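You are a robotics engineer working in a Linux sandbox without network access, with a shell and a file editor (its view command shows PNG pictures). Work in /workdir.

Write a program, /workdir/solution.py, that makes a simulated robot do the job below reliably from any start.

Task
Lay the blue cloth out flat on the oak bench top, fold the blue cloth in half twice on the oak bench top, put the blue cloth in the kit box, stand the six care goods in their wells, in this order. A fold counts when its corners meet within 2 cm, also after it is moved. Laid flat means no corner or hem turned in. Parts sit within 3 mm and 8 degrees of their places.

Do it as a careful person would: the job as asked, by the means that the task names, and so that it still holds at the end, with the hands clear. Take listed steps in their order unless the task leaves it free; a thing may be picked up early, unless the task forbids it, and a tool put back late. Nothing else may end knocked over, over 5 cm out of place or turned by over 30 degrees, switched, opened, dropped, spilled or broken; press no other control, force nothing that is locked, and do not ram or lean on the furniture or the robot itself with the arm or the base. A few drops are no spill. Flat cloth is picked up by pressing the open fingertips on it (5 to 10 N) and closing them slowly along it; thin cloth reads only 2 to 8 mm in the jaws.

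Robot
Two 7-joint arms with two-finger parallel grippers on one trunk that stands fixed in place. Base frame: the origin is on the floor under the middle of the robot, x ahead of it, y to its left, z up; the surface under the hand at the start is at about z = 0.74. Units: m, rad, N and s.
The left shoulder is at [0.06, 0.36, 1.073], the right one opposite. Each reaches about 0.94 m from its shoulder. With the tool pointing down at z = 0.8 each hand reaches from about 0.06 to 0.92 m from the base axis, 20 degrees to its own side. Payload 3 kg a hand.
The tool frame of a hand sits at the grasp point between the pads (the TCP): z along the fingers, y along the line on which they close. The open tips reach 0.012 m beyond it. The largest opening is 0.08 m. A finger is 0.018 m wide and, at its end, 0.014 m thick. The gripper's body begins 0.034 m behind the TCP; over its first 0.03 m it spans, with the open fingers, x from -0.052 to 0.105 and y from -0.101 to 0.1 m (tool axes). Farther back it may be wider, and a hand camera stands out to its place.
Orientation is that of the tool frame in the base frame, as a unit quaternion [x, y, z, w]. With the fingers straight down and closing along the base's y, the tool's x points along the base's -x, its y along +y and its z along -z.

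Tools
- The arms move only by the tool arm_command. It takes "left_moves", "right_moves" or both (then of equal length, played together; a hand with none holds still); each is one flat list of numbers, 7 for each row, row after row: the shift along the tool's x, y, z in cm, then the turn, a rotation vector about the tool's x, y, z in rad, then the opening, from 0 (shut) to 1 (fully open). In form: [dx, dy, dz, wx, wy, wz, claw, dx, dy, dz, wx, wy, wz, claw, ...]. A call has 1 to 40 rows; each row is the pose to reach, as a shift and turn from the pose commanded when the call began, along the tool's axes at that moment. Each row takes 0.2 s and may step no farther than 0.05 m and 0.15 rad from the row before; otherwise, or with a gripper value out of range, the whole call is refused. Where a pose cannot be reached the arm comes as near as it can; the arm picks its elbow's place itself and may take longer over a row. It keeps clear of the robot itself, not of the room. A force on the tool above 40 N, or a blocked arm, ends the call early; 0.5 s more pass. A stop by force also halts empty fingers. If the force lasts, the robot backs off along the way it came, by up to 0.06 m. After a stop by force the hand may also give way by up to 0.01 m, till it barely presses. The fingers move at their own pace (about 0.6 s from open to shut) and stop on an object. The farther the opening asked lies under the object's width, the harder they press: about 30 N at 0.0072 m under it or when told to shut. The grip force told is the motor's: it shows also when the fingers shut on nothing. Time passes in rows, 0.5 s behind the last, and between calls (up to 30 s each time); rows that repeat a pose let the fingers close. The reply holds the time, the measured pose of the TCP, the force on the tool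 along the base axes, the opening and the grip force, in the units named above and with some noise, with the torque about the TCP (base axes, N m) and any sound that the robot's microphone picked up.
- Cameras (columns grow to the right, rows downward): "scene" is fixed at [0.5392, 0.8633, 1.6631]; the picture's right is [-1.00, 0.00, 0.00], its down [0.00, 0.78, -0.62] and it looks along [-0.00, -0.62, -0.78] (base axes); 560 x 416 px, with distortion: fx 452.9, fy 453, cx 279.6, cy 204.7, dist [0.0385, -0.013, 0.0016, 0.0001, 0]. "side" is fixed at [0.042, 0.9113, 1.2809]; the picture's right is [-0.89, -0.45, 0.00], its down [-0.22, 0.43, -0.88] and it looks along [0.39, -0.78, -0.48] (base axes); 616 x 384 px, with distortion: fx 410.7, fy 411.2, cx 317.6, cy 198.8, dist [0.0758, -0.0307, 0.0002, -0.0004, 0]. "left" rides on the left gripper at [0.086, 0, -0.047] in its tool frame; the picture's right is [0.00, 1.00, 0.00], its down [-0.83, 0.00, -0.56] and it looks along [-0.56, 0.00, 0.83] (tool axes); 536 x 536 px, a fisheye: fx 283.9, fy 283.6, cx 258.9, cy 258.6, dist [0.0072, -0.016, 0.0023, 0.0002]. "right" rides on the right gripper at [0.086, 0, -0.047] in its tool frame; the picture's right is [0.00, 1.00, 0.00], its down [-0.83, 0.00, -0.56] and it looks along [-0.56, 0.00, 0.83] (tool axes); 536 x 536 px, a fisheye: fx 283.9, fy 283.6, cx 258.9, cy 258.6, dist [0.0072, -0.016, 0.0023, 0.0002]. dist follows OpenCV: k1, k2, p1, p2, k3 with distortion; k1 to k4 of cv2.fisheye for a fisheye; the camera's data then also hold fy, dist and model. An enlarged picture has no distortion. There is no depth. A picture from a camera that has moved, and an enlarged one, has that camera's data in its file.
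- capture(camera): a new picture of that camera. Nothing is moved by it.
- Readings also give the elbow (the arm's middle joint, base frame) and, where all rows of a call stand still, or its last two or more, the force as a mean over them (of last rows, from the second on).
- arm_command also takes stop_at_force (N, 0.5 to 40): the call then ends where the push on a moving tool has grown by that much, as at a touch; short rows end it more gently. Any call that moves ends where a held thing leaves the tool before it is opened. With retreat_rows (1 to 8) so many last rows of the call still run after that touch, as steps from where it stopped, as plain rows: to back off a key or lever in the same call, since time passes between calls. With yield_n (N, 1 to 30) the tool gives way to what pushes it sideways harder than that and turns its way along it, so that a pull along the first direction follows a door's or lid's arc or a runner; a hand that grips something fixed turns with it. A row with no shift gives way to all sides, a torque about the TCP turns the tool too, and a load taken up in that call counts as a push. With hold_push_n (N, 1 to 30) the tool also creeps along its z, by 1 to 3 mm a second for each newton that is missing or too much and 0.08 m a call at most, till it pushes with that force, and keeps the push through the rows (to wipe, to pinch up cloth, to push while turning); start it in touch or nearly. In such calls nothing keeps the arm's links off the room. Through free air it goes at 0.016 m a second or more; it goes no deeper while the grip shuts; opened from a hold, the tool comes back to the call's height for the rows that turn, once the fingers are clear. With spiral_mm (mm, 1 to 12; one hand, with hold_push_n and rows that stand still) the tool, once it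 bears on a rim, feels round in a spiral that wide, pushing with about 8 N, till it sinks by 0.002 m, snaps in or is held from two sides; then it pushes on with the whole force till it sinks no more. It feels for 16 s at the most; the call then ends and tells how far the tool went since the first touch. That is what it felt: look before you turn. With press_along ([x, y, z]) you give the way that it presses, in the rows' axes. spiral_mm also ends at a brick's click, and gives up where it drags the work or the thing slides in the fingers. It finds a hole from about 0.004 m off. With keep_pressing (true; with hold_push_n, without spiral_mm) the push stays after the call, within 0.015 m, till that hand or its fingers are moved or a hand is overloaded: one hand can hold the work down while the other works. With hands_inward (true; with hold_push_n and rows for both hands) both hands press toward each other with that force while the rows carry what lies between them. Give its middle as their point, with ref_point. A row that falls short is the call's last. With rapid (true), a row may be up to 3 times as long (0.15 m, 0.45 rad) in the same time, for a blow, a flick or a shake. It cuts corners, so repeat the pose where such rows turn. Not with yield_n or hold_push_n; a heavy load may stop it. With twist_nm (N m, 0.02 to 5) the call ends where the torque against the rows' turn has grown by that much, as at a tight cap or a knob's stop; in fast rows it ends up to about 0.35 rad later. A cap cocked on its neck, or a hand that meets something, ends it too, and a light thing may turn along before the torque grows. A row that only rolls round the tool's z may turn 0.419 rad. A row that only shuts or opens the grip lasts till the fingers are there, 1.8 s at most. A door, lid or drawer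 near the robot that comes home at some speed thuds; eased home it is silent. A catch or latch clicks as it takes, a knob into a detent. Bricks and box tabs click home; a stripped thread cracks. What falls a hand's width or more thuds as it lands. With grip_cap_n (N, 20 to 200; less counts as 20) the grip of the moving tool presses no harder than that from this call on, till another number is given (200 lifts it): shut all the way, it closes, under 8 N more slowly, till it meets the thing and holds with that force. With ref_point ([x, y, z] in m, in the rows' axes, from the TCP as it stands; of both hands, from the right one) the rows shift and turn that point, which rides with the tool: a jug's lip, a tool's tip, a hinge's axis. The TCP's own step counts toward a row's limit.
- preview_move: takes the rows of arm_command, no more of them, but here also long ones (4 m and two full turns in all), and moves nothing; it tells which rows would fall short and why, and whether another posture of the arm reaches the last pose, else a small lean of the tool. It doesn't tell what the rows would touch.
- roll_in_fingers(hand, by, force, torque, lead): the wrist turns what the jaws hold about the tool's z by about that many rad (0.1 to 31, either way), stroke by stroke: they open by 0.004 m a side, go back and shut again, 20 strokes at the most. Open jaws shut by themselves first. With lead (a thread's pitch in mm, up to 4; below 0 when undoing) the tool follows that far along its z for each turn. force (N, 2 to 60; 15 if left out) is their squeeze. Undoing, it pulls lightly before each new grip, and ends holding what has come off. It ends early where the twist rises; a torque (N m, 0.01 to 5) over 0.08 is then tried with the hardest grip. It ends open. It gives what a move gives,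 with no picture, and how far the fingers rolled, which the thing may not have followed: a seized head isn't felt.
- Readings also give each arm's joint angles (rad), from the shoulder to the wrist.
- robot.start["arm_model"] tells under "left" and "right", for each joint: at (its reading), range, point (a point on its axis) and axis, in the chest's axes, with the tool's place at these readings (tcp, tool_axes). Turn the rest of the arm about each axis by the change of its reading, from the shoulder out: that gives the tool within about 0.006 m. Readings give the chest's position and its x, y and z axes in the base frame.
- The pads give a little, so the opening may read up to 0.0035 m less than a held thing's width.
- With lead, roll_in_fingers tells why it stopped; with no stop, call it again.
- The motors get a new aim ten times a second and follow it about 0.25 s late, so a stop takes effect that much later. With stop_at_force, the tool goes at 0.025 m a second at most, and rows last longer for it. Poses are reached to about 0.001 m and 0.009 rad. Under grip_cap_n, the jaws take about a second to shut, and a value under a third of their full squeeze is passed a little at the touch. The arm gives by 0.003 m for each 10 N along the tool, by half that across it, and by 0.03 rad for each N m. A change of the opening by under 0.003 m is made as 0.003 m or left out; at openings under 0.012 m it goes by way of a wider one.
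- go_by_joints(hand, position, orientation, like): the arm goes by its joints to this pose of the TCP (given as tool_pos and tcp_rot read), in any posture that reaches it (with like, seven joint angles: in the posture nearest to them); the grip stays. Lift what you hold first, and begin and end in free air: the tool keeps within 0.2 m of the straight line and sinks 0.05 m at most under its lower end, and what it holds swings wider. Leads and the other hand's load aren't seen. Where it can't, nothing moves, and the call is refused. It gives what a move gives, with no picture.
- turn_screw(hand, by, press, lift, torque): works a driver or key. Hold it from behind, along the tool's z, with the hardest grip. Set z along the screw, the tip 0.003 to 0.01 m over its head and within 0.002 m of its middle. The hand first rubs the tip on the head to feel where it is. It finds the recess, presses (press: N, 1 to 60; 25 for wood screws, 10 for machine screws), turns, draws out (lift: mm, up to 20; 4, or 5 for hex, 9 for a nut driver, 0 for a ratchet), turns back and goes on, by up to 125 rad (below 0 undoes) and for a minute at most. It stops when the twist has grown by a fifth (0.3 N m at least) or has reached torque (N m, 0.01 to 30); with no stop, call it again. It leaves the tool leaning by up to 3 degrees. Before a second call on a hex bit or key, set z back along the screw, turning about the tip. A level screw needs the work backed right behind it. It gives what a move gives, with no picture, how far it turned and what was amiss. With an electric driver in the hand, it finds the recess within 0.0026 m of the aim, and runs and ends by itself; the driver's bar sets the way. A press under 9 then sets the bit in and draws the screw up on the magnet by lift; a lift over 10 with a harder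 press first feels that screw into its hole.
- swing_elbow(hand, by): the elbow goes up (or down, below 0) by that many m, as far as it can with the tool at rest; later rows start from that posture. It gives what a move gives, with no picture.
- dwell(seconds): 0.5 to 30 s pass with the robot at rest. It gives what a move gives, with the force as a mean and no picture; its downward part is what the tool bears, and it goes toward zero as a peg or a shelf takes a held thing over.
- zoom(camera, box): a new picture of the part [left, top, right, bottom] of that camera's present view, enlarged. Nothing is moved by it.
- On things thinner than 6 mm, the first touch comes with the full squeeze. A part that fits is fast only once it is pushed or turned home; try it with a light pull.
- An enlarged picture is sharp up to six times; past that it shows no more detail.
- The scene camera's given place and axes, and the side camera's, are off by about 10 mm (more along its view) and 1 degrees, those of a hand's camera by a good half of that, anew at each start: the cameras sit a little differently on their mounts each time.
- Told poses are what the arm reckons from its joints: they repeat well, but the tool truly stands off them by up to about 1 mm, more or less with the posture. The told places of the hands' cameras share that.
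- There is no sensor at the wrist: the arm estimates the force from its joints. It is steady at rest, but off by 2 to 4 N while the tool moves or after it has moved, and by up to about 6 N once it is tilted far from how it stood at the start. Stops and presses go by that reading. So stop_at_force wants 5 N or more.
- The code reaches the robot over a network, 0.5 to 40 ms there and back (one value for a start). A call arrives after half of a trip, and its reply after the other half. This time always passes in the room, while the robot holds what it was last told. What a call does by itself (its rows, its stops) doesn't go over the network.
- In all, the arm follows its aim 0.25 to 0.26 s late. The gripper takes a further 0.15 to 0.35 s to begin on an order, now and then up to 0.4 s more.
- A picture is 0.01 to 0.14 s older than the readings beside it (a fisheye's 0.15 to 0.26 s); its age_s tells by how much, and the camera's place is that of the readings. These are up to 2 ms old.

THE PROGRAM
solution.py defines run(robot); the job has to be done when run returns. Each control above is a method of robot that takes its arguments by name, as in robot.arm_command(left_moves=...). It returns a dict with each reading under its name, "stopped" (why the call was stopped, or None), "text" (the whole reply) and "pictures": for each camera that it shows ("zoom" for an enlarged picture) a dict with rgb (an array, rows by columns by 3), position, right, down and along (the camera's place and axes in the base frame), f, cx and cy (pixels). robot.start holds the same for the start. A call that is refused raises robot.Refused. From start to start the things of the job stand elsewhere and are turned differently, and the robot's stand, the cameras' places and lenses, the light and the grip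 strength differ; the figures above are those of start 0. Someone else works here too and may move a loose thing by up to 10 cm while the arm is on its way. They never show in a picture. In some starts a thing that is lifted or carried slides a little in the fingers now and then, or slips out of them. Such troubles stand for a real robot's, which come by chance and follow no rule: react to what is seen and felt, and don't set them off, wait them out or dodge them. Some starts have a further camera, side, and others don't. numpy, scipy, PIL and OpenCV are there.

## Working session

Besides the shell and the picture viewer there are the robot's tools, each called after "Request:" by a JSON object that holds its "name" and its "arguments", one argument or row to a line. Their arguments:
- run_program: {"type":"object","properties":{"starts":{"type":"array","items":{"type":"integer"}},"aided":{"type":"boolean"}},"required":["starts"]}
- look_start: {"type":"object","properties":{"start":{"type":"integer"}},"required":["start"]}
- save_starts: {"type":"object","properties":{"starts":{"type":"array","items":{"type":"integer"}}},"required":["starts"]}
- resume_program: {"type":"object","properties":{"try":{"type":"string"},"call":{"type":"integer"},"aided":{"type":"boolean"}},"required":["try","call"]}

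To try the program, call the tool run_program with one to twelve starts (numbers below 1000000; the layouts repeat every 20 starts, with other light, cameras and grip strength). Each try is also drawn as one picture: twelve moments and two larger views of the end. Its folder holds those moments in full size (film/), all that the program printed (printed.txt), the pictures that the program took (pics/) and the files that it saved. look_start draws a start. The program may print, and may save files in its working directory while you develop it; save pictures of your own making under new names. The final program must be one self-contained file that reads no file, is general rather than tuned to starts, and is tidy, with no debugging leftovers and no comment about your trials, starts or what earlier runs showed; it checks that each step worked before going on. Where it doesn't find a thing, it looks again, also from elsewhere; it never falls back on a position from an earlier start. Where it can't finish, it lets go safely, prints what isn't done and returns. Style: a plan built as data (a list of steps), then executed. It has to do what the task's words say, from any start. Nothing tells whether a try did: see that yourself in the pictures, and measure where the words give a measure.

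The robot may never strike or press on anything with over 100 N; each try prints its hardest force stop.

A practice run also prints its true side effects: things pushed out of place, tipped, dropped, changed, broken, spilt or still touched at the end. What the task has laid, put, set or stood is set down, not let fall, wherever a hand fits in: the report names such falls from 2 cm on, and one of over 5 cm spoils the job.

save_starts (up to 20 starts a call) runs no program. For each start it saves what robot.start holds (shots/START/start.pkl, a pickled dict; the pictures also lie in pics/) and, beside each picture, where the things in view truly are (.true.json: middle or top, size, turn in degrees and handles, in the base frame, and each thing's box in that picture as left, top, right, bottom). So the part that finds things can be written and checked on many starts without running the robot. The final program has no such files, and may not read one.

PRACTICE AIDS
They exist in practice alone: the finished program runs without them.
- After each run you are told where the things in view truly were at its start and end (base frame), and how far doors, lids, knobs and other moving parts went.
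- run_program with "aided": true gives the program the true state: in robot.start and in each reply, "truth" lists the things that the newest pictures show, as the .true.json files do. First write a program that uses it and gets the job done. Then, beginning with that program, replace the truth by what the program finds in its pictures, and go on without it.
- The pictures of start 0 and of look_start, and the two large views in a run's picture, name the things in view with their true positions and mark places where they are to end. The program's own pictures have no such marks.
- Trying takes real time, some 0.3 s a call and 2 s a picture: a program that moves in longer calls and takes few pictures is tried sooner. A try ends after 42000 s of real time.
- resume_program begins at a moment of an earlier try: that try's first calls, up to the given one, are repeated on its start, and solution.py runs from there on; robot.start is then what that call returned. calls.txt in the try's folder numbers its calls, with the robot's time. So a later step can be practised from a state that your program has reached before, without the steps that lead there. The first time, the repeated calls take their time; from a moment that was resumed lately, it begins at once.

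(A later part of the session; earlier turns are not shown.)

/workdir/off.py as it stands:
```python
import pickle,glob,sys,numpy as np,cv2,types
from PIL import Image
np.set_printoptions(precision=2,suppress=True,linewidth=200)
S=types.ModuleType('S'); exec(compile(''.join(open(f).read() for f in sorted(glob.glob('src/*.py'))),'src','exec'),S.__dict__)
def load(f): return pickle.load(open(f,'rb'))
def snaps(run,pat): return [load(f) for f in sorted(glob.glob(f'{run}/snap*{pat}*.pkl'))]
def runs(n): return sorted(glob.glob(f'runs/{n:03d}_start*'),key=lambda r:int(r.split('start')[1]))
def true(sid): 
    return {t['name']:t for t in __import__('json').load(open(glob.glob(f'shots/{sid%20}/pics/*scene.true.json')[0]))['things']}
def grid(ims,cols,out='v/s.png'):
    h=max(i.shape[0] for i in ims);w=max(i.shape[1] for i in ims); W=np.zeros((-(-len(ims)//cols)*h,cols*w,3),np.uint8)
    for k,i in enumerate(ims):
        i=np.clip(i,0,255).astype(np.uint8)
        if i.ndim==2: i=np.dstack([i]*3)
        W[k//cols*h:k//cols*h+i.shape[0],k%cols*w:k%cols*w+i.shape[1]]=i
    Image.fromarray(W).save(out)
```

```bash
cd /workdir; cat src/a_core.py src/b_bench.py
```

```text
"""Spread a cloth, fold it twice, put it in the kit box and stand six care goods in their wells."""
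from collections import Counter, namedtuple
from contextlib import suppress
from functools import partial
from itertools import chain, permutations, product

import cv2
import numpy as np
from scipy.optimize import least_squares, minimize
from scipy.spatial.transform import Rotation

HANDS = ("left", "right")
SHOULDER = {"left": np.array([0.06, 0.36, 1.073]), "right": np.array([0.06, -0.36, 1.073])}
SIDE = {"left": 1, "right": -1}
UPPER_ARM, FOREARM = 0.3266, 0.3928
ELBOW_KINKS = (0.2554, 0.2116)  # how far these two stand off the arm's line when the joints read 0
BENCH_Z = 0.74
TIP = 0.012                     # the fingertips reach this far beyond the TCP
FULL_GAP = 0.08
CLEAR_Z = 0.90                  # a TCP this high passes over everything on the bench
CAMERA_ON_TOOL = np.array([0.086, 0.0, -0.047])

# yaw: the way the hand's camera faces; lean: the way the fingers point (rad); gap: jaw opening
Pose = namedtuple("Pose", "x y z yaw lean_x lean_y gap", defaults=(0.0, 0.0, 0.0, FULL_GAP))


class Trouble(Exception):
    """A motion or a step did not come out as planned."""


# ---------------------------------------------------------------- geometry

def unit(angle):
    return np.array([np.cos(angle), np.sin(angle)])


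def heading(v):
    return float(np.arctan2(v[1], v[0]))


def norm(v):
    return np.linalg.norm(v, axis=-1)


def wrap(angle, centre=0.0, period=2 * np.pi):
    return (angle - centre + period / 2) % period - period / 2 + centre


def turned(v, angle):
    return np.asarray(v) @ np.array([unit(angle), unit(angle + np.pi / 2)])


def at_height(xy, z):
    xy = np.asarray(xy, float)
    return np.concatenate([xy, np.broadcast_to(z, xy.shape[:-1])[..., None]], -1)


def xy_of(pose):
    return np.array(pose[:2])


def shifted(pose, by, dz=0.0):
    return pose._replace(x=pose.x + by[0], y=pose.y + by[1], z=pose.z + dz)


def leant(pose, by):
    return pose._replace(lean_x=pose.lean_x + by[0], lean_y=pose.lean_y + by[1])


def rotation_of(pose):
    return (Rotation.from_rotvec([pose.lean_y, -pose.lean_x, 0])
            * Rotation.from_euler("z", pose.yaw) * Rotation.from_quat([0, 1, 0, 0]))


def middle_yaw(hand, xy):
    """The yaw at which the last joint is in the middle of its range."""
    return heading(np.asarray(xy) - SHOULDER[hand][:2]) - SIDE[hand] * np.pi / 4


def wrist_of(hand, pose):
    """From the shoulder to the wrist, with the elbow up."""
    along = rotation_of(pose).apply([0, 0, 1])
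    flange = np.array(pose[:3]) - 0.21 * along - SHOULDER[hand]
    outward = at_height(unit(heading(flange)), 0.0)
    outward -= along * (outward @ along)
    return flange - 0.088 * outward / norm(outward)


def posture(hand, pose):
    """The joint angles for a pose, with the elbow over the line from the shoulder to the hand; rough if it leans aside."""
    def angle(a, b, opposite):
        return np.arccos(np.clip((a * a + b * b - opposite ** 2) / (2 * a * b), -1, 1))

    wrist, outward = wrist_of(hand, pose), heading(xy_of(pose) - SHOULDER[hand][:2])
    shoulder = np.arctan2(wrist[:2] @ unit(outward), wrist[2]) - angle(UPPER_ARM, norm(wrist), FOREARM) - ELBOW_KINKS[0]
    elbow = np.pi - angle(UPPER_ARM, FOREARM, norm(wrist)) + sum(ELBOW_KINKS)
    return [-SIDE[hand] * outward, shoulder, 0, elbow, 0, np.pi - shoulder - elbow - unit(outward) @ pose[4:6],
            SIDE[hand] * (pose.yaw - outward)]


def in_reach(hand, pose):
    return (0.222 < norm(wrist_of(hand, pose)) < 0.70 and abs(pose.yaw - middle_yaw(hand, pose[:2])) < 2.65
            and posture(hand, pose)[5] > -0.55)


def within_reach(hand, pose):
    """The pose, leant towards or away from the shoulder as little as it takes to reach it."""
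    outward = unit(heading(xy_of(pose) - SHOULDER[hand][:2]))
    options = (leant(pose, lean * outward) for lean in sorted(np.arange(-0.7, 0.9, 0.05), key=abs))
    return next((option for option in options if 0.235 < norm(wrist_of(hand, option)) < 0.69), pose)


def arm_balls(hand, pose):
    """Balls that cover a hand and its forearm, as rows of x, y, z and radius."""
    on_tool = np.array([(0, y, -0.065, 0.04) for y in np.linspace(-0.07, 0.07, 5)]
                       + [(x, 0, -0.055, 0.027) for x in (-0.028, 0.05, 0.085)]
                       + [(0, 0, z, 0.055) for z in (-0.13, -0.17, -0.21, -0.25)])
    wrist = wrist_of(hand, pose)
    sag = np.sqrt(max(0.365 ** 2 - norm(wrist / 2) ** 2, 0.0))
    forearm = SHOULDER[hand] + np.linspace(wrist, 0.45 * wrist + [0, 0, sag], 8)
    return np.vstack([np.c_[rotation_of(pose).apply(on_tool[:, :3]) + pose[:3], on_tool[:, 3]],
                      at_height(forearm, 0.098)])


def room_between(a, b):
    """The least room between two sets of balls."""
    return (norm(a[:, None, :3] - b[:, :3]) - a[:, 3:] - b[:, 3]).min()


def pitched(xy, z, yaw, pitch, gap=FULL_GAP):
    """A pose whose fingers lean about the line on which they close; above 0 away from the camera."""
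    return Pose(*xy, z, yaw, *(pitch * unit(yaw)), gap)


def pitch_of(pose):
    return float(unit(pose.yaw) @ pose[4:6])


def hand_points(pose):
    """Points over the underside of a hand: fingers, body and camera."""
    fingers = [(x, side * (pose.gap / 2 + t * thick), z) for x in (-0.009, 0.009) for side in (-1, 1)
               for t in (0, 0.5, 1) for z, thick in ((TIP, 0.014), (-0.008, 0.014), (-0.022, 0.026))]
    body = list(product(np.linspace(-0.033, 0.033, 5), np.linspace(-0.103, 0.103, 14), [-0.034]))
    stalks = list(product([-0.052, 0.066, 0.085, 0.105], [-0.025, 0, 0.025], [-0.034]))
    wrist = [(*(0.06 * unit(a)), -0.12) for a in np.arange(8) * np.pi / 4]
    return rotation_of(pose).apply(fingers + body + stalks + wrist) + pose[:3]


def clearance(pose, posts, walls):
    """The least room between a hand and the walls or upright posts (rows of x, y, radius, top)."""
    points = hand_points(pose)
    room = np.maximum(norm(points[:, None, :2] - posts[:, :2]) - posts[:, 2], points[:, 2:] - posts[:, 3])
    return min(room.min(initial=1.0), walls[0] - points[:, 0].max(), points[:, 1].min() - walls[1],
               points[:, 2].min(where=np.arange(len(points)) >= 36, initial=1.0) - BENCH_Z)


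def camera_place(pose):
    return rotation_of(pose).apply(CAMERA_ON_TOOL) + pose[:3]


def camera_at(xy, yaw, height, pitch):
    """The pose that puts the hand's camera at this height over xy."""
    x, y, z = at_height(xy, BENCH_Z + height) - camera_place(pitched((0, 0), 0, yaw, pitch))
    return pitched((x, y), z, yaw, pitch)


def view_pose(hand, xy, yaw, height, lean=0.3):
    """The pose that puts the hand's camera at this height as nearly over xy as it gets, looking nearly straight down."""
    pose = camera_at(xy, yaw, height, -lean)
    outward = unit(heading(xy_of(pose) - SHOULDER[hand][:2]))
    nearby = (shifted(pose, by * outward) for by in sorted(np.arange(-0.7, 0.3, 0.01), key=abs))
    return next((near for near in nearby if 0.25 < norm(wrist_of(hand, near)) < 0.67), pose)


# ---------------------------------------------------------------- cameras

OAK = np.array([190.0, 155.0, 110.0])


def balanced(rgb):
    """The picture, smoothed a little and scaled so that the bench top has its usual colour."""
    image = cv2.GaussianBlur(np.asarray(rgb, np.float32), (0, 0), 0.7)
    r, g, b = np.moveaxis(image, -1, 0)
    oak = (r > 50) & (r > g) & (g > 1.08 * b) & (r > 1.25 * b)
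    gain = OAK / np.median(image[oak], axis=0) if oak.sum() > 500 else 1.0
    return (image * gain).astype(np.float32)


def warmth(colour):
    """About 0.26 on oak, near 0 on grey things, below 0 on blue ones."""
    return (colour[..., 0] - colour[..., 2]) / (colour[..., 0] + colour[..., 2] + 10)


def largest_blob(mask):
    _, labels, stats, _ = cv2.connectedComponentsWithStats(mask.astype(np.uint8))
    return labels == 1 + np.argmax(stats[1:, cv2.CC_STAT_AREA]) if len(stats) > 1 else labels > 0


def outlines(mask, low, grain):
    """The outer outlines of a plan's mask, as places, with their areas."""
    found = cv2.findContours(mask.astype(np.uint8), cv2.RETR_EXTERNAL, cv2.CHAIN_APPROX_NONE)[0]
    return [(c[:, 0, ::-1] * grain + low, cv2.contourArea(c) * grain ** 2) for c in found]


class View:
    """A picture of a hand's fisheye camera, with the means to go between pixels and places."""

    def __init__(self, picture, mount=np.zeros(6)):
        self.picture = picture
        self.colour = balanced(picture["rgb"])
        self.hsv = cv2.cvtColor(self.colour, cv2.COLOR_RGB2HSV)
        self.focal = np.array([picture["f"], picture.get("fy", picture["f"])])
        self.centre = np.array([picture["cx"], picture["cy"]])
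        self.lens = np.r_[picture["dist"][::-1], 1.0]
        self.remount(mount)

    def remount(self, mount):
        """Corrects the told camera place by a shift and a turn, both in the camera's axes."""
        told = np.array([self.picture[k] for k in ("right", "down", "along")], float).T
        self.origin = np.array(self.picture["position"], float) + told @ mount[:3]
        self.axes = told @ Rotation.from_rotvec(mount[3:]).as_matrix()

    def pixels(self, points):
        d = (np.asarray(points, float) - self.origin) @ self.axes
        r = np.maximum(norm(d[..., :2]), 1e-9)
        angle = np.minimum(np.arctan2(r, d[..., 2]), 1.5)
        bent = angle * np.polyval(self.lens, angle ** 2)
        return self.centre + self.focal * d[..., :2] * (bent / r)[..., None]

    def rays(self, pixels):
        d = (np.asarray(pixels, float) - self.centre) / self.focal
        bent = np.maximum(norm(d), 1e-9)
        angle = bent
        for _ in range(5):
            angle = bent / np.polyval(self.lens, angle ** 2)
        return at_height(d * (np.sin(angle) / bent)[..., None], np.cos(angle)) @ self.axes.T

    def places(self, pixels, z):
        """Where the rays of these pixels meet the level plane at height z."""
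        rays = self.rays(pixels)
        return self.origin[:2] + rays[..., :2] * (z - self.origin[2]) / np.minimum(rays[..., 2:], -1e-3)

    def sample(self, image, points):
        """The values of an image-sized array at a two-dimensional array of points."""
        uv = self.pixels(points).astype(np.float32)
        return cv2.remap(image, uv[..., 0], uv[..., 1], cv2.INTER_LINEAR)

    def plan(self, low, high, z, grain):
        """The level plane at height z seen from above: cell [i, j] lies at low + grain * (i, j)."""
        grid = np.meshgrid(*(np.arange(a, b, grain) for a, b in zip(low, high)), indexing="ij")
        return self.sample(self.colour, at_height(np.stack(grid, -1), z))


# ---------------------------------------------------------------- arms

class Arms:
    """Moves the hands through poses given in the base frame and keeps the latest readings."""

    def __init__(self, robot):
        self.robot = robot
        self.readings = dict(robot.start)
        self.asked_gap = {h: FULL_GAP if self.gap(h) > FULL_GAP / 2 else 0.0 for h in HANDS}
        self.mount = {h: np.zeros(6) for h in HANDS}
        self.walls = (np.inf, -np.inf)          # x of the wall ahead, y of the wall on the right

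    def call(self, control, **arguments):
        try:
            reply = getattr(self.robot, control)(**arguments)
        except self.robot.Refused as refusal:
            raise Trouble(f"{control} was refused: {refusal}")
        self.readings.update(reply)
        return reply

    def clock(self):
        return float(self.readings["clock"])

    def gap(self, hand):
        return float(self.readings[hand + "_opening"])

    def force(self, hand):
        return np.array(self.readings[hand + "_force"], float)

    def pose(self, hand):
        position = self.readings[hand + "_tool_pos"]
        rotation = Rotation.from_quat(self.readings[hand + "_tcp_rot"])
        along = rotation.apply([0, 0, 1])
        lean = unit(heading(along)) * np.arctan2(norm(along[:2]), -along[2])
        upright = Rotation.from_rotvec([-lean[1], lean[0], 0]) * rotation
        yaw = wrap(heading(upright.apply([-1, 0, 0])), middle_yaw(hand, position[:2]))
        return Pose(*position, yaw, *lean, self.asked_gap[hand])

    def span(self):
        return norm(xy_of(self.pose("left")) - xy_of(self.pose("right")))

    def look(self, hand):
        return View(self.call("capture", camera=hand)["pictures"][hand], self.mount[hand])

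    def rows(self, hand, poses):
        now = self.pose(hand)
        back = rotation_of(now).inv()
        return [round(float(v), 5) for p in poses
                for v in (*back.apply(np.subtract(p[:3], now[:3])) * 100,
                          *(back * rotation_of(p)).as_rotvec(), np.clip(p.gap / FULL_GAP, 0, 1))]

    def move(self, ways, step=0.045, lead=0, rest=0, **options):
        """Takes each hand through its list of poses, together. Returns why it stopped, or None."""
        last = {h: self.pose(h) for h in ways}
        paths = {h: [last[h]] * lead for h in ways}
        for i in range(max(map(len, ways.values()))):
            goal = {h: way[min(i, len(way) - 1)] for h, way in ways.items()}
            change = {h: np.subtract(goal[h], last[h]) for h in ways}
            count = int(np.ceil(max(max(norm(c[:3]) / step, norm(c[3:6]) / 0.13) for c in change.values())))
            if count == 0 and (i == 0 or any(c[6] for c in change.values())):
                count = 1
            for h in ways:
                paths[h] += [Pose(*(last[h] + change[h] * (k + 1) / count))._replace(gap=goal[h].gap)
                             for k in range(count)]
            last = goal
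        paths = {h: path + path[-1:] * rest for h, path in paths.items()}
        rows = 40 if all(np.ptp([p.yaw for p in path]) < 2.6 for path in paths.values()) else 20
        for i in range(0, max(map(len, paths.values())), rows):
            part = {h: path[i:i + rows] for h, path in paths.items()}
            reply = self.call("arm_command", **{h + "_moves": self.rows(h, part[h]) for h in ways}, **options)
            self.asked_gap.update({h: part[h][-1].gap for h in ways})
            if reply["stopped"]:
                return reply["stopped"]
        return None

    def go(self, ways, within=0.015, **options):
        """Like move, but the hands have to arrive."""
        stopped = self.move(ways, **options)
        if stopped:
            raise Trouble(f"stopped on the way: {stopped}")
        for hand, way in ways.items():
            miss = np.subtract(self.pose(hand), way[-1])
            if norm(miss[:3]) > within or norm(miss[3:6]) > 10 * within:
                raise Trouble(f"the {hand} hand fell short")

    def route(self, hand, goal):
        """Up, off the walls, round the shoulder rather than past it, and down to the goal."""
        def inside(pose):
            return pose._replace(x=min(pose.x, self.walls[0] - 0.14), y=max(pose.y, self.walls[1] + 0.14))

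        start, end = (p._replace(z=max(p.z, CLEAR_Z)) for p in (self.pose(hand), goal))
        half = Pose(*np.add(inside(start), inside(end)) / 2)._replace(gap=goal.gap)
        out = [xy_of(p) - SHOULDER[hand][:2] for p in (half, start, end)]
        detour = max(0.0, min(0.36, (norm(out[1]) + norm(out[2])) / 2) - norm(out[0]))
        return [start, inside(start), shifted(half, unit(heading(out[0])) * detour), inside(end), end, goal]

    def travel(self, goals, **options):
        self.go({h: self.route(h, goal) for h, goal in goals.items()}, **options)

    def reach(self, goal, **options):
        """Takes the right hand there. Beside the wall it turns first, by its joints: turning on the way swings the elbow out."""
        start, inside = self.route("right", goal)[:2]
        turn = goal.yaw - middle_yaw("right", goal[:2]) - inside.yaw + middle_yaw("right", inside[:2])
        if self.has_strayed("right") or abs(turn) > 0.6 and self.walls[1] > SHOULDER["right"][1] - 0.3:
            inside = inside._replace(z=max(inside.z, CLEAR_Z + 0.04))
            self.go({"right": [start, inside]}, **options)
            self.by_joints("right", inside._replace(yaw=inside.yaw + turn))
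        self.travel({"right": goal}, **options)

    def has_strayed(self, hand):
        """Whether the elbow is off to one side."""
        return abs(self.readings[hand + "_joint angles"][2]) > 0.45

    def by_joints(self, hand, pose):
        with suppress(Trouble):
            self.call("go_by_joints", hand=hand, position=[float(v) for v in pose[:3]],
                      orientation=rotation_of(pose).as_quat().tolist(), like=[float(v) for v in posture(hand, pose)])

    def look_from(self, hand, poses):
        """A picture of this hand's camera, once the hands are at about these poses, high over the bench."""
        self.travel(poses, within=0.06, rest=1)
        view = self.look(hand)
        for moved in filter(self.has_strayed, poses):
            self.by_joints(moved, self.pose(moved))
        return view

    def park_left(self):
        if norm(np.subtract(self.pose("left"), parked("left"))[:4]) > 0.05:
            self.travel({"left": parked("left")}, within=0.06)

    def part_hands(self):
        """Moves the hands up and away from each other, as far as they will go."""
        across = unit(heading(xy_of(self.pose("left")) - xy_of(self.pose("right")))) + [0, 1]
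        for hand in HANDS * 2:
            self.move({hand: [shifted(self.pose(hand), 0.02 * SIDE[hand] * across, 0.03)]})

    def set_gap(self, hands, gap, **options):
        self.move({h: [self.pose(h)._replace(gap=gap)] for h in hands}, **options)


def parked(hand):
    return Pose(0.56, 0.38 * SIDE[hand], 1.02)


# ---------------------------------------------------------------- the bench, and the cameras' mounts

OUTWARD = np.array([[-1.0, 0.0], [1.0, 0.0], [0.0, -1.0], [0.0, 1.0]])     # near, far, right, left edge


def rough_edges(views):
    """How far the oak top extends along each outward direction."""
    extents = []
    for view in views:
        rows, columns = np.nonzero(largest_blob(warmth(view.colour) > 0.16))
        if len(rows) > 2000:
            places = view.places(np.c_[columns, rows], BENCH_Z)
            places = places[norm(places - view.origin[:2]) < 0.7]
            extents.append(np.percentile(places @ OUTWARD.T, 99.9, axis=0))
    if len(extents) < 4:
        raise Trouble("the bench top is not in view")
    return np.sort(extents, axis=0)[-2]


def edge_pixels(view, edges, k):
    """Pixels that lie on one edge of the bench top."""
    out, along = OUTWARD[k], OUTWARD[3 if k < 2 else 1]
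    low, high = (-edges[2], edges[3]) if k < 2 else (-edges[0], edges[1])
    across = edges[k] + np.arange(-0.04, 0.04, 0.0005)
    points = np.arange(low + 0.02, high - 0.02, 0.005)[:, None, None] * along + across[:, None] * out
    strip = view.sample(view.colour, at_height(points, BENCH_Z))
    drop = -cv2.Sobel(cv2.GaussianBlur(strip[..., 0] - strip[..., 2], (0, 0), 2), -1, 1, 0)
    at = 20 + np.argmax(drop[:, 20:-20], axis=1)
    line = np.arange(len(at))
    pixels = view.pixels(at_height(points[line, at], BENCH_Z))
    near = norm(points[line, at] - view.origin[:2]) < 2.2 * (view.origin[2] - BENCH_Z)
    good = ((warmth(strip[line, at - 16]) > 0.18) & (warmth(strip[line, at + 16]) < 0.12)
            & (norm(pixels - view.centre) < 0.53 * len(view.colour)) & near
            & (pixels.min(1) > 8) & (pixels.max(1) < len(view.colour) - 8)
            & (view.origin[:2] @ out < edges[k] - 0.02))
    return pixels[good]


def calibrate(views):
    """The error of each hand camera's mount, and the bench's edges, from views at several yaws."""
    edges = rough_edges([v for hand in HANDS for v in views[hand]])
    seen = [(view, k, edge_pixels(view, edges, k)) for hand in HANDS for view in views[hand] for k in range(4)]

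    def misses(x):
        for hand, mount in zip(HANDS, x[:12].reshape(2, 6)):
            for view in views[hand]:
                view.remount(mount)
        outward = OUTWARD @ np.array([unit(x[16]), unit(x[16] + np.pi / 2)])
        off = [x[:12] / 0.01]
        for view, k, pixels in seen:
            normal = at_height(outward[k] * (view.origin[2] - BENCH_Z), x[12 + k] - view.origin[:2] @ outward[k])
            off.append(view.rays(pixels) @ normal * view.focal[0] / norm(normal))
        return np.concatenate(off)

    x = start = np.r_[np.zeros(12), edges, 0.0]
    for tolerance in (6.0, 1.5, 0.5):
        x = least_squares(misses, x, bounds=(start - 0.05, start + 0.05), loss="cauchy", f_scale=tolerance,
                          x_scale=0.01).x
    if np.median(np.abs(misses(x))) > 1.0:
        raise Trouble("the bench's edges do not agree between the views")
    return dict(zip(HANDS, x[:12].reshape(2, 6))), x[12:16] * [-1, 1, -1, 1]
```

```bash
cd /workdir; cat src/d_shape.py src/e_room.py
```

```text
# ---------------------------------------------------------------- the cloth's outline

CLOTH_SIDE = 0.285
BLUNT = 0.0095                  # a corner that falls this short is turned in
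STEP = 0.002                    # between the points of an outline

# inward: heading of the bisector; squareness: near 1 for a right angle with straight legs
Vertex = namedtuple("Vertex", "index xy inward angle squareness")
# xy: where two hems would meet; short: how far before that the cloth ends
Tip = namedtuple("Tip", "xy outward short")


def cross(a, b):
    return a[..., 0] * b[..., 1] - a[..., 1] * b[..., 0]


class Shape:
    """The outline of the cloth from above, counter-clockwise."""

    def __init__(self, outline):
        ring = np.vstack([outline, outline[:1]])
        run = np.r_[0, np.cumsum(norm(np.diff(ring, axis=0)))]
        points = np.array([np.interp(np.arange(0, run[-1], STEP), run, column) for column in ring.T]).T
        area = cross(points, np.roll(points, -1, 0)).sum() / 2
        self.points, self.area = points[::int(np.sign(area))], abs(area)
        self.share = self.area / CLOTH_SIDE ** 2
        moments = cv2.moments(np.float32(self.points))
        self.middle = np.array([moments["m10"], moments["m01"]]) / moments["m00"]
        self.frame = frame = cv2.boxPoints(cv2.minAreaRect(np.float32(self.points * 1000))) / 1000
        self.centre = frame.mean(0)
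        self.sides = sorted((frame[1] - frame[0], frame[2] - frame[1]), key=norm)
        self.missing = norm(frame[:, None] - self.points).min(1).max()      # of the worst corner of the frame
        self.vertices = self.find_vertices()
        self.corners = [max(self.vertices, key=lambda v: v.xy @ (corner - self.centre), default=None) for corner in frame]

    def stretch(self, first, last):
        return self.points[np.arange(first, last + 1) % len(self.points)]

    def find_vertices(self, leg=14):
        ahead, behind = (np.roll(self.points, k, 0) - self.points for k in (-leg, leg))
        angle = np.arctan2(cross(ahead, behind), (ahead * behind).sum(1)) % (2 * np.pi)
        sharpest = np.min([np.roll(angle, k) for k in range(-leg, leg + 1)], axis=0)
        vertices = []
        for i in np.flatnonzero((angle == sharpest) & (angle < 2.4)):
            legs = [self.stretch(i + 2, i + 25), self.stretch(i - 25, i - 2)[::-1]]
            opening = (heading(legs[1][-1] - legs[1][0]) - heading(legs[0][-1] - legs[0][0])) % (2 * np.pi)
            squareness = np.exp(-((opening - np.pi / 2) / 0.35) ** 2 - (max(map(bulge, legs)) / 0.005) ** 2)
            vertices.append(Vertex(i, self.points[i], heading(ahead[i]) + angle[i] / 2, angle[i], squareness))
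        return vertices

    def bulge_between(self, a, b):
        """How far the outline strays from the straight line between two vertices, on the nearer way round."""
        i, j = sorted((a.index, b.index))
        return min(bulge(self.stretch(i, j)), bulge(self.stretch(j, i + len(self.points))))

    def spans(self, apart):
        """The lengths between corners that are so many apart: 1 for the hems, 2 for the diagonals."""
        places = np.array([corner.xy for corner in self.corners])
        return norm(places - np.roll(places, -apart, 0))

    def lies_open(self):
        """Whether it all but fills a rectangle of about its own size."""
        short, long = norm(np.array(self.sides))
        return (self.share > 0.68 and self.area > 0.86 * short * long and long < CLOTH_SIDE + 0.035
                and len(self.vertices) >= 4 and self.missing < 0.06)

    def is_nearly_square(self):
        return self.lies_open() and self.share > 0.86 and self.spans(1).min() > 0.17

    def tip_at(self, corner):
        """Extends the two hems near a corner of the frame until they meet."""
        outward = unit(heading(corner - self.centre))
        away = norm(self.points - corner)
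        near = self.points[np.abs(away - max(0.075, 0.04 + 1.45 * away.min())) < 0.03]
        hems = [near[side * cross(near - corner, outward) > 0] for side in (1, -1)]
        (p, u), (q, v) = ((hem.mean(0), np.linalg.svd(hem - hem.mean(0))[2][0]) for hem in hems)
        meet = p + u * cross(q - p, v) / cross(u, v)
        return Tip(meet, outward, float(((meet - self.points) @ outward).min()))

    def tips(self):
        return [self.tip_at(corner) for corner in self.frame]

    def flaps(self):
        """The tips at which a cloth that lies open is turned in."""
        return [tip for tip in self.tips() if tip.short > BLUNT] if self.lies_open() else []

    def middle_lines(self):
        """The middle of the four corners, and the two lines that join the middles of opposite hems."""
        places = np.array([corner.xy for corner in self.corners])
        middles = (places + np.roll(places, -1, 0)) / 2
        return places.mean(0), middles[:2] - middles[2:]

    def is_flat(self, slack):
        """Whether all four tips show, and no hem or diagonal is short by more than this."""
        return (self.is_nearly_square() and self.share > 0.93 and max(tip.short for tip in self.tips()) < BLUNT
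                and max(corner.angle for corner in self.corners) < 2.0 and self.spans(1).min() > CLOTH_SIDE - slack
                and self.spans(2).min() > np.sqrt(2) * (CLOTH_SIDE - slack))

    def is_oblong(self, short, long, within):
        """Whether it fills a rectangle of this size out to its corners."""
        size = norm(np.array(self.sides))
        return bool(len(self.vertices) >= 4 and np.abs(size - [short, long]).max() < within
                    and self.missing < within + 0.004 and self.area > (size[0] - within) * (size[1] - within))

    def is_pack(self, within):
        """Whether it is the square that four quarters make when they lie on each other."""
        return self.is_oblong(CLOTH_SIDE / 2, CLOTH_SIDE / 2, within) and self.missing < within + 0.0015


def bulge(points):
    chord = points[-1] - points[0]
    return np.abs(cross(points - points[0], chord)).max() / max(norm(chord), 1e-6)


def leg_towards(vertex, other):
    """The heading of that leg of a vertex which points more towards the other vertex."""
    return vertex.inward + vertex.angle / 2 * np.sign(wrap(heading(other.xy - vertex.xy) - vertex.inward))


def pair_merit(shape, a, b):
    """How likely two vertices are the ends of one hem."""
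    length = norm(a.xy - b.xy)
    hem = np.exp(-(shape.bulge_between(a, b) / 0.025) ** 2 - ((length - CLOTH_SIDE + 0.005) / 0.03) ** 2)
    pointed = sum(min(2.4 - vertex.angle, 0.8) for vertex in (a, b))
    in_line = sum(np.exp(-(wrap(leg_towards(v, w) - heading(w.xy - v.xy)) / 0.35) ** 2) for v, w in ((a, b), (b, a)))
    return a.squareness + b.squareness + 2 * hem + 0.5 * pointed + 0.4 * in_line + 2 * (1 - abs(length / CLOTH_SIDE - 1))

# ---------------------------------------------------------------- what is where

BAY_FROM_WELLS = 0.145          # from the middle of the wells to the middle of the cloth's compartment
BAY_SIDE = 0.182
BOX_TOP_Z = 0.766


class Room:
    """The bench, the box, the goods and the bystanders, as last seen."""

    def __init__(self, arms):
        self.arms = arms
        self.edges = None           # near x, far x, right y, left y
        self.wells = {}             # good -> place of its well
        self.bay = None             # middle of the cloth's compartment
        self.goods = {}             # good -> place
        self.seated = set()
        self.bystanders = np.zeros((0, 4))
        self.work = None            # middle of the square on which the cloth is worked

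    def survey(self):
        """Looks over the bench with both hands, and calibrates their cameras on its edges."""
        arms = self.arms
        views = {h: [arms.look(h)] for h in HANDS}
        for x, y, yaw, height in ((0.54, 0.30, 0.0, 0.42), (0.62, 0.24, np.pi / 2, 0.29), (0.53, 0.26, np.pi, 0.39)):
            arms.travel({h: view_pose(h, (x, y * SIDE[h]), -SIDE[h] * yaw, height) for h in HANDS}, rest=1)
            for h in HANDS:
                views[h].append(arms.look(h))
        arms.mount, self.edges = calibrate(views)
        arms.walls = (self.edges[1] + 0.005, self.edges[2] - 0.005)
        views = views["left"] + views["right"]
        self.measure_box(self.find_box(views[4:]))
        self.look_for_goods(views)
        self.bystanders = self.find_bystanders(views)
        left_of_box = self.bay[1] + BAY_SIDE / 2 + 0.055 + CLOTH_SIDE / 2
        self.work = np.array([max(self.edges[0] + 0.04 + CLOTH_SIDE / 2, 0.55), max(left_of_box, 0.08)])

    def look_down(self, xy, yaw, height, lean=0.3):
        """A picture of the right hand's camera from over this place."""
        self.arms.reach(view_pose("right", xy, yaw, height, lean), within=0.06, rest=1)
        return self.arms.look("right")

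    def find_box(self, views):
        """Roughly where the wells are, in these views or else in closer ones."""
        closer = (self.look_down((self.edges[0] + x, y), 0.0, 0.27) for y in (-0.4, -0.2, 0.0) for x in (0.2, 0.35))
        for view in chain(views, closer):
            wells = find_wells(view, self.edges[[0, 2]], self.edges[[1, 3]], 0.001)
            if len(wells) >= 4:
                return np.median(wells[:, :2], axis=0)
        raise Trouble("the wells are not in view")

    def measure_box(self, around):
        """Looks at the wells from several sides, which also refines the right camera's mount."""
        arms, views, sightings = self.arms, [], []
        arms.park_left()
        for yaw, back in ((np.pi, 0.0), (np.pi / 2, 0.0), (0.0, 0.0), (0.0, 0.07), (np.pi / 4, 0.02), (2.3, 0.04)):
            arms.reach(pitched(around - back * unit(yaw), 0.91, yaw, 0), within=0.06, rest=1)
            view = arms.look("right")
            wells = find_wells(view, around - 0.22, around + 0.22)
            if len(wells) == len(GOODS):
                around = wells[:, :2].mean(0)
                views.append(view)
                sightings.append(wells)
            if len(views) == 4:
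                break
        if len(views) < 3:
            raise Trouble("the six wells were not seen from several sides")
        arms.mount["right"], places = refine_mount(views, sightings, arms.mount["right"])
        self.wells = dict(zip(sorted(GOODS, key=lambda good: good.width), places))
        across = np.linalg.svd(places - places.mean(0))[2][1]
        bays = places.mean(0) + BAY_FROM_WELLS * np.array([across, -across])
        colours = sum(warmth(view.sample(view.colour, at_height(bays[None], BENCH_Z))[0]) for view in views)
        self.bay = bays[np.argmin(colours)]

    def find_bystanders(self, views, grain=0.005):
        """Posts round whatever hides the oak from every view, besides the cloth, the box and the goods."""
        low, high = self.edges[[0, 2]] + 0.02, self.edges[[1, 3]] - 0.02
        plans = np.array([view.plan(low, high, BENCH_Z, grain) for view in views])
        oak = (warmth(plans) > 0.12) & (warmth(plans) < 0.42)
        blue = (warmth(plans) < -0.12) & (plans[..., 1] > plans[..., 0])
        disc = cv2.getStructuringElement(cv2.MORPH_ELLIPSE, (9, 9))
        cloth = cv2.dilate((~oak.any(0) & (blue.sum(0) > 1)).astype(np.uint8), disc)
        hidden = cv2.morphologyEx((~oak.any(0) & (cloth == 0)).astype(np.uint8), cv2.MORPH_OPEN, disc)
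        known = np.array([self.bay, self.wells_middle(), *self.goods.values()])
        rims = [rim[::2] for rim, _ in outlines(hidden, low, grain) if norm(rim.mean(0) - known).min() > 0.08]
        return np.array([[*xy, 0.006, BENCH_Z + 0.10] for rim in rims for xy in rim]).reshape(-1, 4)

    def wells_middle(self):
        return np.mean(list(self.wells.values()), axis=0)

    def box_heading(self):
        return heading(self.wells_middle() - self.bay)

    def follow_box(self, view, least=1):
        """Moves the box, as remembered, onto the empty wells in this view. Returns how far, or None if too few show."""
        seen = find_wells(view, self.wells_middle() - 0.2, self.wells_middle() + 0.2)
        empty = [good for good in GOODS if good not in self.seated]
        known = np.array([self.wells[good] for good in empty]).reshape(-1, 2)
        alike = np.abs(seen[:, 2:] - [good.width + WELL_PLAY for good in empty]) < 0.003
        options = []
        for (i, k), turn in product(np.argwhere(alike), np.arange(-0.6, 0.61, 0.02)):
            moved = turned(known - known[k], turn) + seen[i, :2]
            near = alike * np.maximum(0.005 - norm(seen[:, None, :2] - moved), 0)
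            change = 0.01 * norm(moved - known).mean() + 0.005 * abs(turn)
            options.append((near.sum() - change, turn, np.argwhere(near > 0).tolist()))
        _, turn, pairs = max(options, default=(0, 0, []))
        if len(pairs) < least:
            return None
        now, before = (places[index, :2] for places, index in zip((seen, known), np.transpose(pairs)))

        def follow(xy):
            return turned(xy - before.mean(0), turn) + now.mean(0)

        self.bay = follow(self.bay)
        self.wells = {good: follow(xy) for good, xy in self.wells.items()}
        self.wells.update({empty[k]: seen[i, :2] for i, k in pairs})
        self.goods.update({good: self.wells[good] for good in self.seated})
        return norm(now - before).max()

    def look_at_box(self):
        """Finds the box again while its wells are empty."""
        for yaw, height in ((np.pi / 2, 0.26), (0.0, 0.36), (np.pi, 0.36)):
            if self.follow_box(self.look_down(self.wells_middle(), yaw, height), least=4) is not None:
                return
        raise Trouble("the box is not to be seen")

    def look_for_goods(self, views, goods=GOODS):
        """Updates the places of the goods that these views show; returns those that they don't."""
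        found = {good: find_good(views, good, self.edges) for good in goods}
        self.goods.update({good: xy for good, xy in found.items() if xy is not None})
        return [good for good, xy in found.items() if xy is None]

    def overview(self, good):
        """Looks for the loose goods from high up, and from elsewhere too, until this one has been seen."""
        near, (_, y) = self.edges[0], self.wells_middle()
        last = self.goods.get(good, self.bay)
        self.arms.park_left()
        for xy, yaw, height in (((max(near + 0.22, 0.5), y + 0.05), 0.0, 0.37), ((near + 0.25, y + 0.3), 0.0, 0.37),
                                (last - [0.08, 0], 0.0, 0.26), ((near + 0.15, y + 0.1), np.pi / 2, 0.37),
                                (last + [0, 0.08], np.pi / 2, 0.26), ((near + 0.3, y - 0.05), np.pi, 0.37)):
            view = self.look_down(xy, yaw, height, 0.4)
            if good not in self.look_for_goods([view], [g for g in GOODS if g not in self.seated]):
                return
        raise Trouble(f"the {good.name} is not to be seen")

    def beyond_box(self, xy):
        """How far outside the box's rim that is; below 0 inside."""
        along, across = turned(xy - self.bay, -self.box_heading())
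        return max(abs(across), -along, along - 0.11) - 0.097

    def by_box(self, xy):
        """Whether a fallen good there may rest on the box, or lean on it."""
        return self.beyond_box(xy) < 0.03

    def floors_at(self, xy):
        """The heights on which a good may stand about there."""
        in_bay = (xy - self.bay) @ unit(self.box_heading()) < BAY_SIDE / 2
        inside = [BENCH_Z + 0.005, BENCH_Z + 0.012] if in_bay else [WELL_FLOOR_Z, INSERT_Z]
        return [BENCH_Z] * int(self.beyond_box(xy) > -0.008) + inside * int(self.beyond_box(xy) < 0.003)

    def floor_under(self, good, point):
        """The height down to which the fingers may go at this point on the axis of a fallen good."""
        posts = self.posts(but=good)
        tops = posts[(norm(posts[:, :2] - point[:2]) < 0.015) & (posts[:, 3] < point[2] + 0.004), 3]
        seen = point[2] - good.width / 2 + 0.002
        raised = self.by_box(point[:2]) and seen > tops.max(initial=BENCH_Z) + 0.005
        return seen if raised else tops.max(initial=BENCH_Z)

    def posts(self, but=None):
        """Everything that stands on the bench, as upright posts."""
        rows = [[*xy, good.width / 2, BENCH_Z + good.height + 0.004 * (good in self.seated)]
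                for good, xy in self.goods.items() if good != but]
        for u, v in product(np.arange(-0.09, 0.201, 0.01), np.arange(-0.09, 0.091, 0.01)):
            rim = max(-u, abs(v), u - 0.11) > 0.085
            if rim or u > 0.085:
                rows.append([*(self.bay + turned((u, v), self.box_heading())), 0.006, BOX_TOP_Z if rim else INSERT_Z])
        return np.concatenate([rows, self.bystanders])

    def clearance(self, pose, but=None):
        posts = self.posts(but)
        return clearance(pose, posts[norm(posts[:, :2] - xy_of(pose)) < 0.16], self.arms.walls)

    def goods_clearance(self, pose):
        posts = self.posts()
        return clearance(pose, posts[posts[:, 3] > BOX_TOP_Z], self.arms.walls)

    def in_cloths_way(self, xy):
        """Whether a good there would stand on the work square, or between it and the box."""
        return xy[1] > self.work[1] - 0.26 or (abs(xy[0] - self.bay[0]) < 0.12 and xy[1] > self.bay[1] - 0.09)
```

```bash
cd /workdir; ls runs | tail -5; tail -32 runs/100_start136/calls.txt | cut -c1-150; grep -h RES runs/100_start136/log.txt | cut -c1-220; grep -h GATHER runs/098_start*/log.txt | cut -c1-20 | sort | uniq -c
```

```text
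098_start149
098_start150
098_start151
099_start136
100_start136
98 203.3 s arm_command
99 203.4 s capture
100 204.9 s arm_command
101 206.6 s arm_command
102 208.2 s arm_command
103 211.9 s arm_command
104 211.9 s capture
105 212.2 s capture
106 212.2 s capture
107 212.3 s capture
108 216.7 s arm_command
109 218.2 s arm_command
110 222.8 s arm_command
111 225.5 s arm_command
112 227.4 s arm_command
113 228.9 s arm_command
114 232.6 s arm_command
115 232.7 s capture
116 234.2 s go_by_joints
117 234.3 s capture
118 238.9 s arm_command
119 240.4 s arm_command
120 244.4 s arm_command
121 245.1 s arm_command
122 245.1 s capture
123 250.7 s arm_command
124 250.7 s capture
125 251.8 s arm_command
126 253.4 s arm_command
127 257.1 s arm_command
128 257.1 s capture
129 257.3 s capture
RES pre     x [0, -9, -5, -8] y [0, -3, -2, 7] z [1, 1, 2, 7] gap 12 o 0.0797 F [ 1.3 -0.6 -0.2] [ 0.614  0.145  1.04  -1.569  0.003  0.448]
RES turned  x [0, 9, 5, 8] y [0, 2, 0, -10] z [1, 1, 2, 7] gap 14 o 0.0797 F [ 0.6  0.2 -2.4] [ 0.582  0.52   0.96  -1.572 -0.006  0.   ]
RES scoop   x [0, 8, 4, 11] y [0, 3, 1, -23] z [1, 2, 3, 5] gap 26 o 0.0019 F [-1.5 -1.3 -0.9] [ 0.555  0.034  0.781  0.052 -0.001  0.116]
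RES laid    x [0, 8, 1, 9] y [0, 4, 3, -28] z [7, 9, 10, 8] gap 32 o 0.0019 F [-1.4 -1.2  0.9] [ 0.551 -0.431  0.762 -0.     0.     0.   ]
RES box     x [0, 8, 1, 10] y [0, 4, 3, -26] z [7, 9, 9, 8] gap 30 o 0.0797 F [-1.6 -0.8  0.1] [ 0.554 -0.293  1.041  1.569 -0.007 -0.446]
      1 GATHER 0.0023 0.0 [ 
      5 GATHER 0.0026 0.0 [ 
      1 GATHER 0.0027 0.0 [ 
      1 GATHER 0.0027 0.0 [0
      1 GATHER 0.0028 0.0 [0
      1 GATHER 0.0029 0.0 [ 
      4 GATHER 0.0029 0.0 [0
      2 GATHER 0.003 0.0 [ 0
      2 GATHER 0.003 0.0 [0.
      1 GATHER 0.0032 0.0 [ 
      1 GATHER 0.0034 0.0 [ 
      1 GATHER 0.0039 0.0 [0
      1 GATHER 0.004 0.0 [ 0
      1 GATHER 0.0041 0.0 [0
      1 GATHER 0.0042 0.0 [0
      1 GATHER 0.0043 0.0 [ 
      1 GATHER 0.0048 0.0 [ 
      1 GATHER 0.0076 0.0 [0
      1 GATHER 0.0094 0.0 [0
```

```bash
cd /workdir; cat t60.py t38.py rr.sh; cat runs/100_start136/log.txt | cut -c1-260 | tail -45
```

```text
from off import *
# t60.py cols px halfsize(m) run/start:n,n : enhanced plan views round the cloth
cols=int(sys.argv[1]); N=int(sys.argv[2]); h=float(sys.argv[3]); ims=[]
for a in sys.argv[4:]:
    r,_,ns=a.partition(':'); run=f'runs/{r.replace("/","_start")}'
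    for n in ns.split(','):
        d=load(glob.glob(run+f'/snap{int(n):03d}*.pkl')[0]); v=S.View(d['pic'],d['mount']); v.colour=np.float32(d['pic']['rgb'])
        C=np.array(d['cloth']['own_corners']); c=np.array(d['cloth']['centre'][:2]); g=2*h/N
        p=v.plan(c-h,c+h,.743,g)[:N,:N]; m=np.median(p[N//2-30:N//2+30,N//2-30:N//2+30].reshape(-1,3),0); p=np.ascontiguousarray(np.clip((p-m)*2.5+[90,130,190],0,255).astype(np.uint8)[::-1,::-1])
        for i in np.argsort(C[:,2]):
            q=N-1-(C[i,:2]-c+h)/g; cv2.circle(p,(int(q[1]),int(q[0])),2,(255,0,0),-1); cv2.putText(p,f'{(C[i,2]-.74)*1000:.0f}',(int(q[1])+3,int(q[0])),0,.35,(255,255,255),1)
        cv2.putText(p,f'{r}:{n}',(4,14),0,.5,(0,0,0),1); ims.append(p)
grid(ims,cols)
from off import *
# t38.py cols px run/start:n,n : whole pictures
cols=int(sys.argv[1]); N=int(sys.argv[2]); ims=[]
for a in sys.argv[3:]:
    r,_,ns=a.partition(':'); run=f'runs/{r.replace("/","_start")}'
    for n in ns.split(','):
        f=glob.glob(run+f'/snap{int(n):03d}*.pkl')[0]; d=load(f); p=np.ascontiguousarray(d['pic']['rgb']); k=N/max(p.shape[:2])
        p=cv2.resize(p,None,fx=k,fy=k,interpolation=cv2.INTER_CUBIC); cv2.putText(p,f'{r}:{n}',(4,14),0,.5,(255,255,0),1); ims.append(p)
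grid(ims,cols)
#!/bin/sh
for r in "$@"; do for d in runs/${r}_*; do echo "== $d"; grep -E "VARIANT|SHAPE|RES|CALL|STOP|Error|TROUBLE" $d/log.txt | cut -c1-230; done; done
VARIANT turn=1
#1 snap1 left see ([[0.575, 0.109, 0.742], [0.571, 0.108, 0.741], [0.58, 0.111, 0.741], [0.572, 0.118, 0.747]], 0.25, 0.762)
SHAPE pre area 0.252 frame [145 146] miss 4 | open 0.25 top 0.762 [ 4  9 12 10  5 11] [[0, -3], [-4, -4], [5, -1], [-3, 6]]
#2 snap2 left pre ([[0.575, 0.109, 0.742], [0.571, 0.108, 0.741], [0.58, 0.111, 0.741], [0.572, 0.118, 0.747]], 0.25, 0.762)
RES pre     x [0, -9, -5, -8] y [0, -3, -2, 7] z [1, 1, 2, 7] gap 12 o 0.0797 F [ 1.3 -0.6 -0.2] [ 0.614  0.145  1.04  -1.569  0.003  0.448]
DOWN [array([0.6413, 0.181 , 0.761 , 0.    ])]
#3  n=19  real=79 clk=216.7 L=[0.6414, 0.1808, 0.7705, -0.004, -0.004, 0.006] F=[-0.9, -1.0, -1.4] o=0.0696 g=0.1 e=0.275 q3=-0.049 R=[0.5799, -0.3601, 0.9604, 1.5736, -0.0028, 0.0028] F=[0.0, -0.7, -0.7] o=0.0797 g=0.1 e=-0.355 q3=-0.222
#4  n=5  real=82 clk=218.2 L=[0.6411, 0.1811, 0.7555, 0.006, 0.0, -0.004] F=[-0.9, -0.1, -0.6] o=0.0696 g=0.1 e=0.274 q3=-0.042
#5  n=20 {'hold_push_n': 10} real=100 clk=222.8 L=[0.586, 0.1154, 0.7545, -1.9966, -0.0017, -0.0011] F=[1.3, -0.7, 11.5] o=0.0694 g=0.1 e=0.3171 q3=0.344
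#6  n=11 {'hold_push_n': 10} real=120 clk=225.5 L=[0.5515, 0.0811, 0.7547, -3.1256, 0.01, 0.0021] F=[1.0, 0.7, 8.4] o=0.0698 g=0.0 e=0.3361 q3=0.536
#7  n=7  real=130 clk=227.4 L=[0.5512, 0.0808, 0.755, -3.1276, 0.008, -0.0019] F=[0.7, -0.1, 2.9] o=0.0698 g=0.3 e=0.337 q3=0.539
#8  n=5  real=133 clk=228.9 L=[0.5505, 0.0825, 0.853, -3.1276, 0.008, -0.0059] F=[0.8, -1.5, -1.3] o=0.0696 g=0.2 e=0.3529 q3=0.731
#9  n=15  real=135 clk=232.6 L=[0.5821, 0.5192, 0.9602, -1.5722, -0.0057, 0.0] F=[-0.4, 0.6, -0.9] o=0.0797 g=0.1 e=0.4159 q3=0.466 R=[0.5114, 0.1144, 1.0375, 1.5708, 0.0, -0.4536] F=[-1.8, -0.7, 2.1] o=0.0797 g=0.0 e=-0.1689 q3=0.066
#10 snap3 right see ([[0.615, 0.156, 0.742], [0.619, 0.158, 0.741], [0.61, 0.156, 0.741], [0.618, 0.146, 0.747]], 0.26, 0.762)
#11 go_by_joints n=0 {'hand': 'left'} real=136 clk=234.2 L=[0.582, 0.5197, 0.9605, -1.5722, -0.0057, 0.0] F=[0.6, 0.2, -2.4] o=0.0797 g=0.0 e=0.396 q3=-0.009
SHAPE 0 area 0.249 frame [144 145] miss 4 | open 0.26 top 0.762 [ 4  9 14 11  5 13] [[0, 2], [4, 4], [-5, 2], [3, -8]]
#12 snap4 left turned ([[0.615, 0.156, 0.742], [0.619, 0.158, 0.741], [0.61, 0.156, 0.741], [0.618, 0.146, 0.747]], 0.26, 0.762)
RES turned  x [0, 9, 5, 8] y [0, 2, 0, -10] z [1, 1, 2, 7] gap 14 o 0.0797 F [ 0.6  0.2 -2.4] [ 0.582  0.52   0.96  -1.572 -0.006  0.   ]
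DOWN [array([0.5561, 0.0143, 0.758 , 0.0542])]
#13  n=19  real=140 clk=238.9 L=[0.5798, 0.5199, 0.9601, -1.5736, -0.0057, 0.0] F=[-0.2, 0.0, -0.9] o=0.0797 g=0.1 e=0.3958 q3=-0.007 R=[0.5574, 0.0144, 0.7721, 0.0581, -0.0075, 0.1219] F=[0.5, -0.9, -0.2] o=0.0382 g=0.0 e=-0.1991 q3=-0.026
#14  n=5  real=142 clk=240.4 R=[0.5557, 0.0141, 0.7576, 0.0481, -0.0049, 0.122] F=[-0.4, -0.5, 0.9] o=0.0382 g=0.1 e=-0.1948 q3=-0.023
#15  n=17 {'hold_push_n': 6} real=154 clk=244.4 R=[0.5543, 0.0333, 0.7536, 0.0521, -0.001, 0.1161] F=[-0.4, -3.1, 6.8] o=0.0019 g=26.7 e=-0.1851 q3=-0.031
#16  n=1  real=156 clk=245.1 R=[0.5547, 0.0338, 0.7806, 0.0521, -0.001, 0.1161] F=[-1.5, -1.3, -0.9] o=0.0019 g=26.2 e=-0.192 q3=-0.04
hold {'right': 0.0019}
#17 snap5 right scoop ([[0.615, 0.169, 0.743], [0.619, 0.171, 0.742], [0.611, 0.168, 0.741], [0.622, 0.145, 0.745]], 0.25, 0.782)
RES scoop   x [0, 8, 4, 11] y [0, 3, 1, -23] z [1, 2, 3, 5] gap 26 o 0.0019 F [-1.5 -1.3 -0.9] [ 0.555  0.034  0.781  0.052 -0.001  0.116]
#18  n=25  real=178 clk=250.7 R=[0.5511, -0.4314, 0.7623, -0.0, 0.0, 0.0] F=[-1.4, -1.2, 0.9] o=0.0019 g=26.1 e=-0.3567 q3=-0.18
#19 snap6 right laid ([[0.612, -0.288, 0.75], [0.619, -0.287, 0.749], [0.611, -0.291, 0.747], [0.62, -0.319, 0.748]], 0.26, 0.766)
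RES laid    x [0, 8, 1, 9] y [0, 4, 3, -28] z [7, 9, 10, 8] gap 32 o 0.0019 F [-1.4 -1.2  0.9] [ 0.551 -0.431  0.762 -0.     0.     0.   ]
#20  n=1  real=183 clk=251.8 R=[0.5509, -0.432, 0.7631, 0.0, 0.002, -0.002] F=[-0.3, -2.1, 2.3] o=0.0238 g=0.1 e=-0.3569 q3=-0.182
#21  n=5  real=184 clk=253.4 R=[0.5513, -0.4321, 0.8627, 0.0, 0.002, -0.002] F=[-0.1, -1.7, 0.6] o=0.0238 g=0.0 e=-0.3589 q3=-0.3
#22  n=16  real=186 clk=257.1 L=[0.5799, 0.52, 0.9599, -1.5722, 0.0014, 0.0042] F=[-1.1, -0.9, -0.8] o=0.0797 g=0.2 e=0.396 q3=-0.007 R=[0.5545, -0.2929, 1.0409, 1.5693, -0.0075, -0.4464] F=[-1.6, -0.8, 0.1] o=0.0797 g=0.1 e=-0.342 q3=-0.112
#23 snap7 right laid ([[0.612, -0.288, 0.749], [0.619, -0.287, 0.749], [0.611, -0.291, 0.747], [0.621, -0.317, 0.748]], 0.27, 0.762)
SHAPE box area 0.277 frame [149 160] miss 15 | open 0.27 top 0.762 [ 7  9 27 30  3 30] [[-4, 8], [3, 9], [-5, 5], [5, -21]]
TROUBLE the cloth has not stayed folded
#24 snap8 right box ([[0.612, -0.288, 0.749], [0.619, -0.287, 0.749], [0.611, -0.291, 0.747], [0.621, -0.317, 0.748]], 0.27, 0.762)
RES box     x [0, 8, 1, 10] y [0, 4, 3, -26] z [7, 9, 9, 8] gap 30 o 0.0797 F [-1.6 -0.8  0.1] [ 0.554 -0.293  1.041  1.569 -0.007 -0.446]
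```

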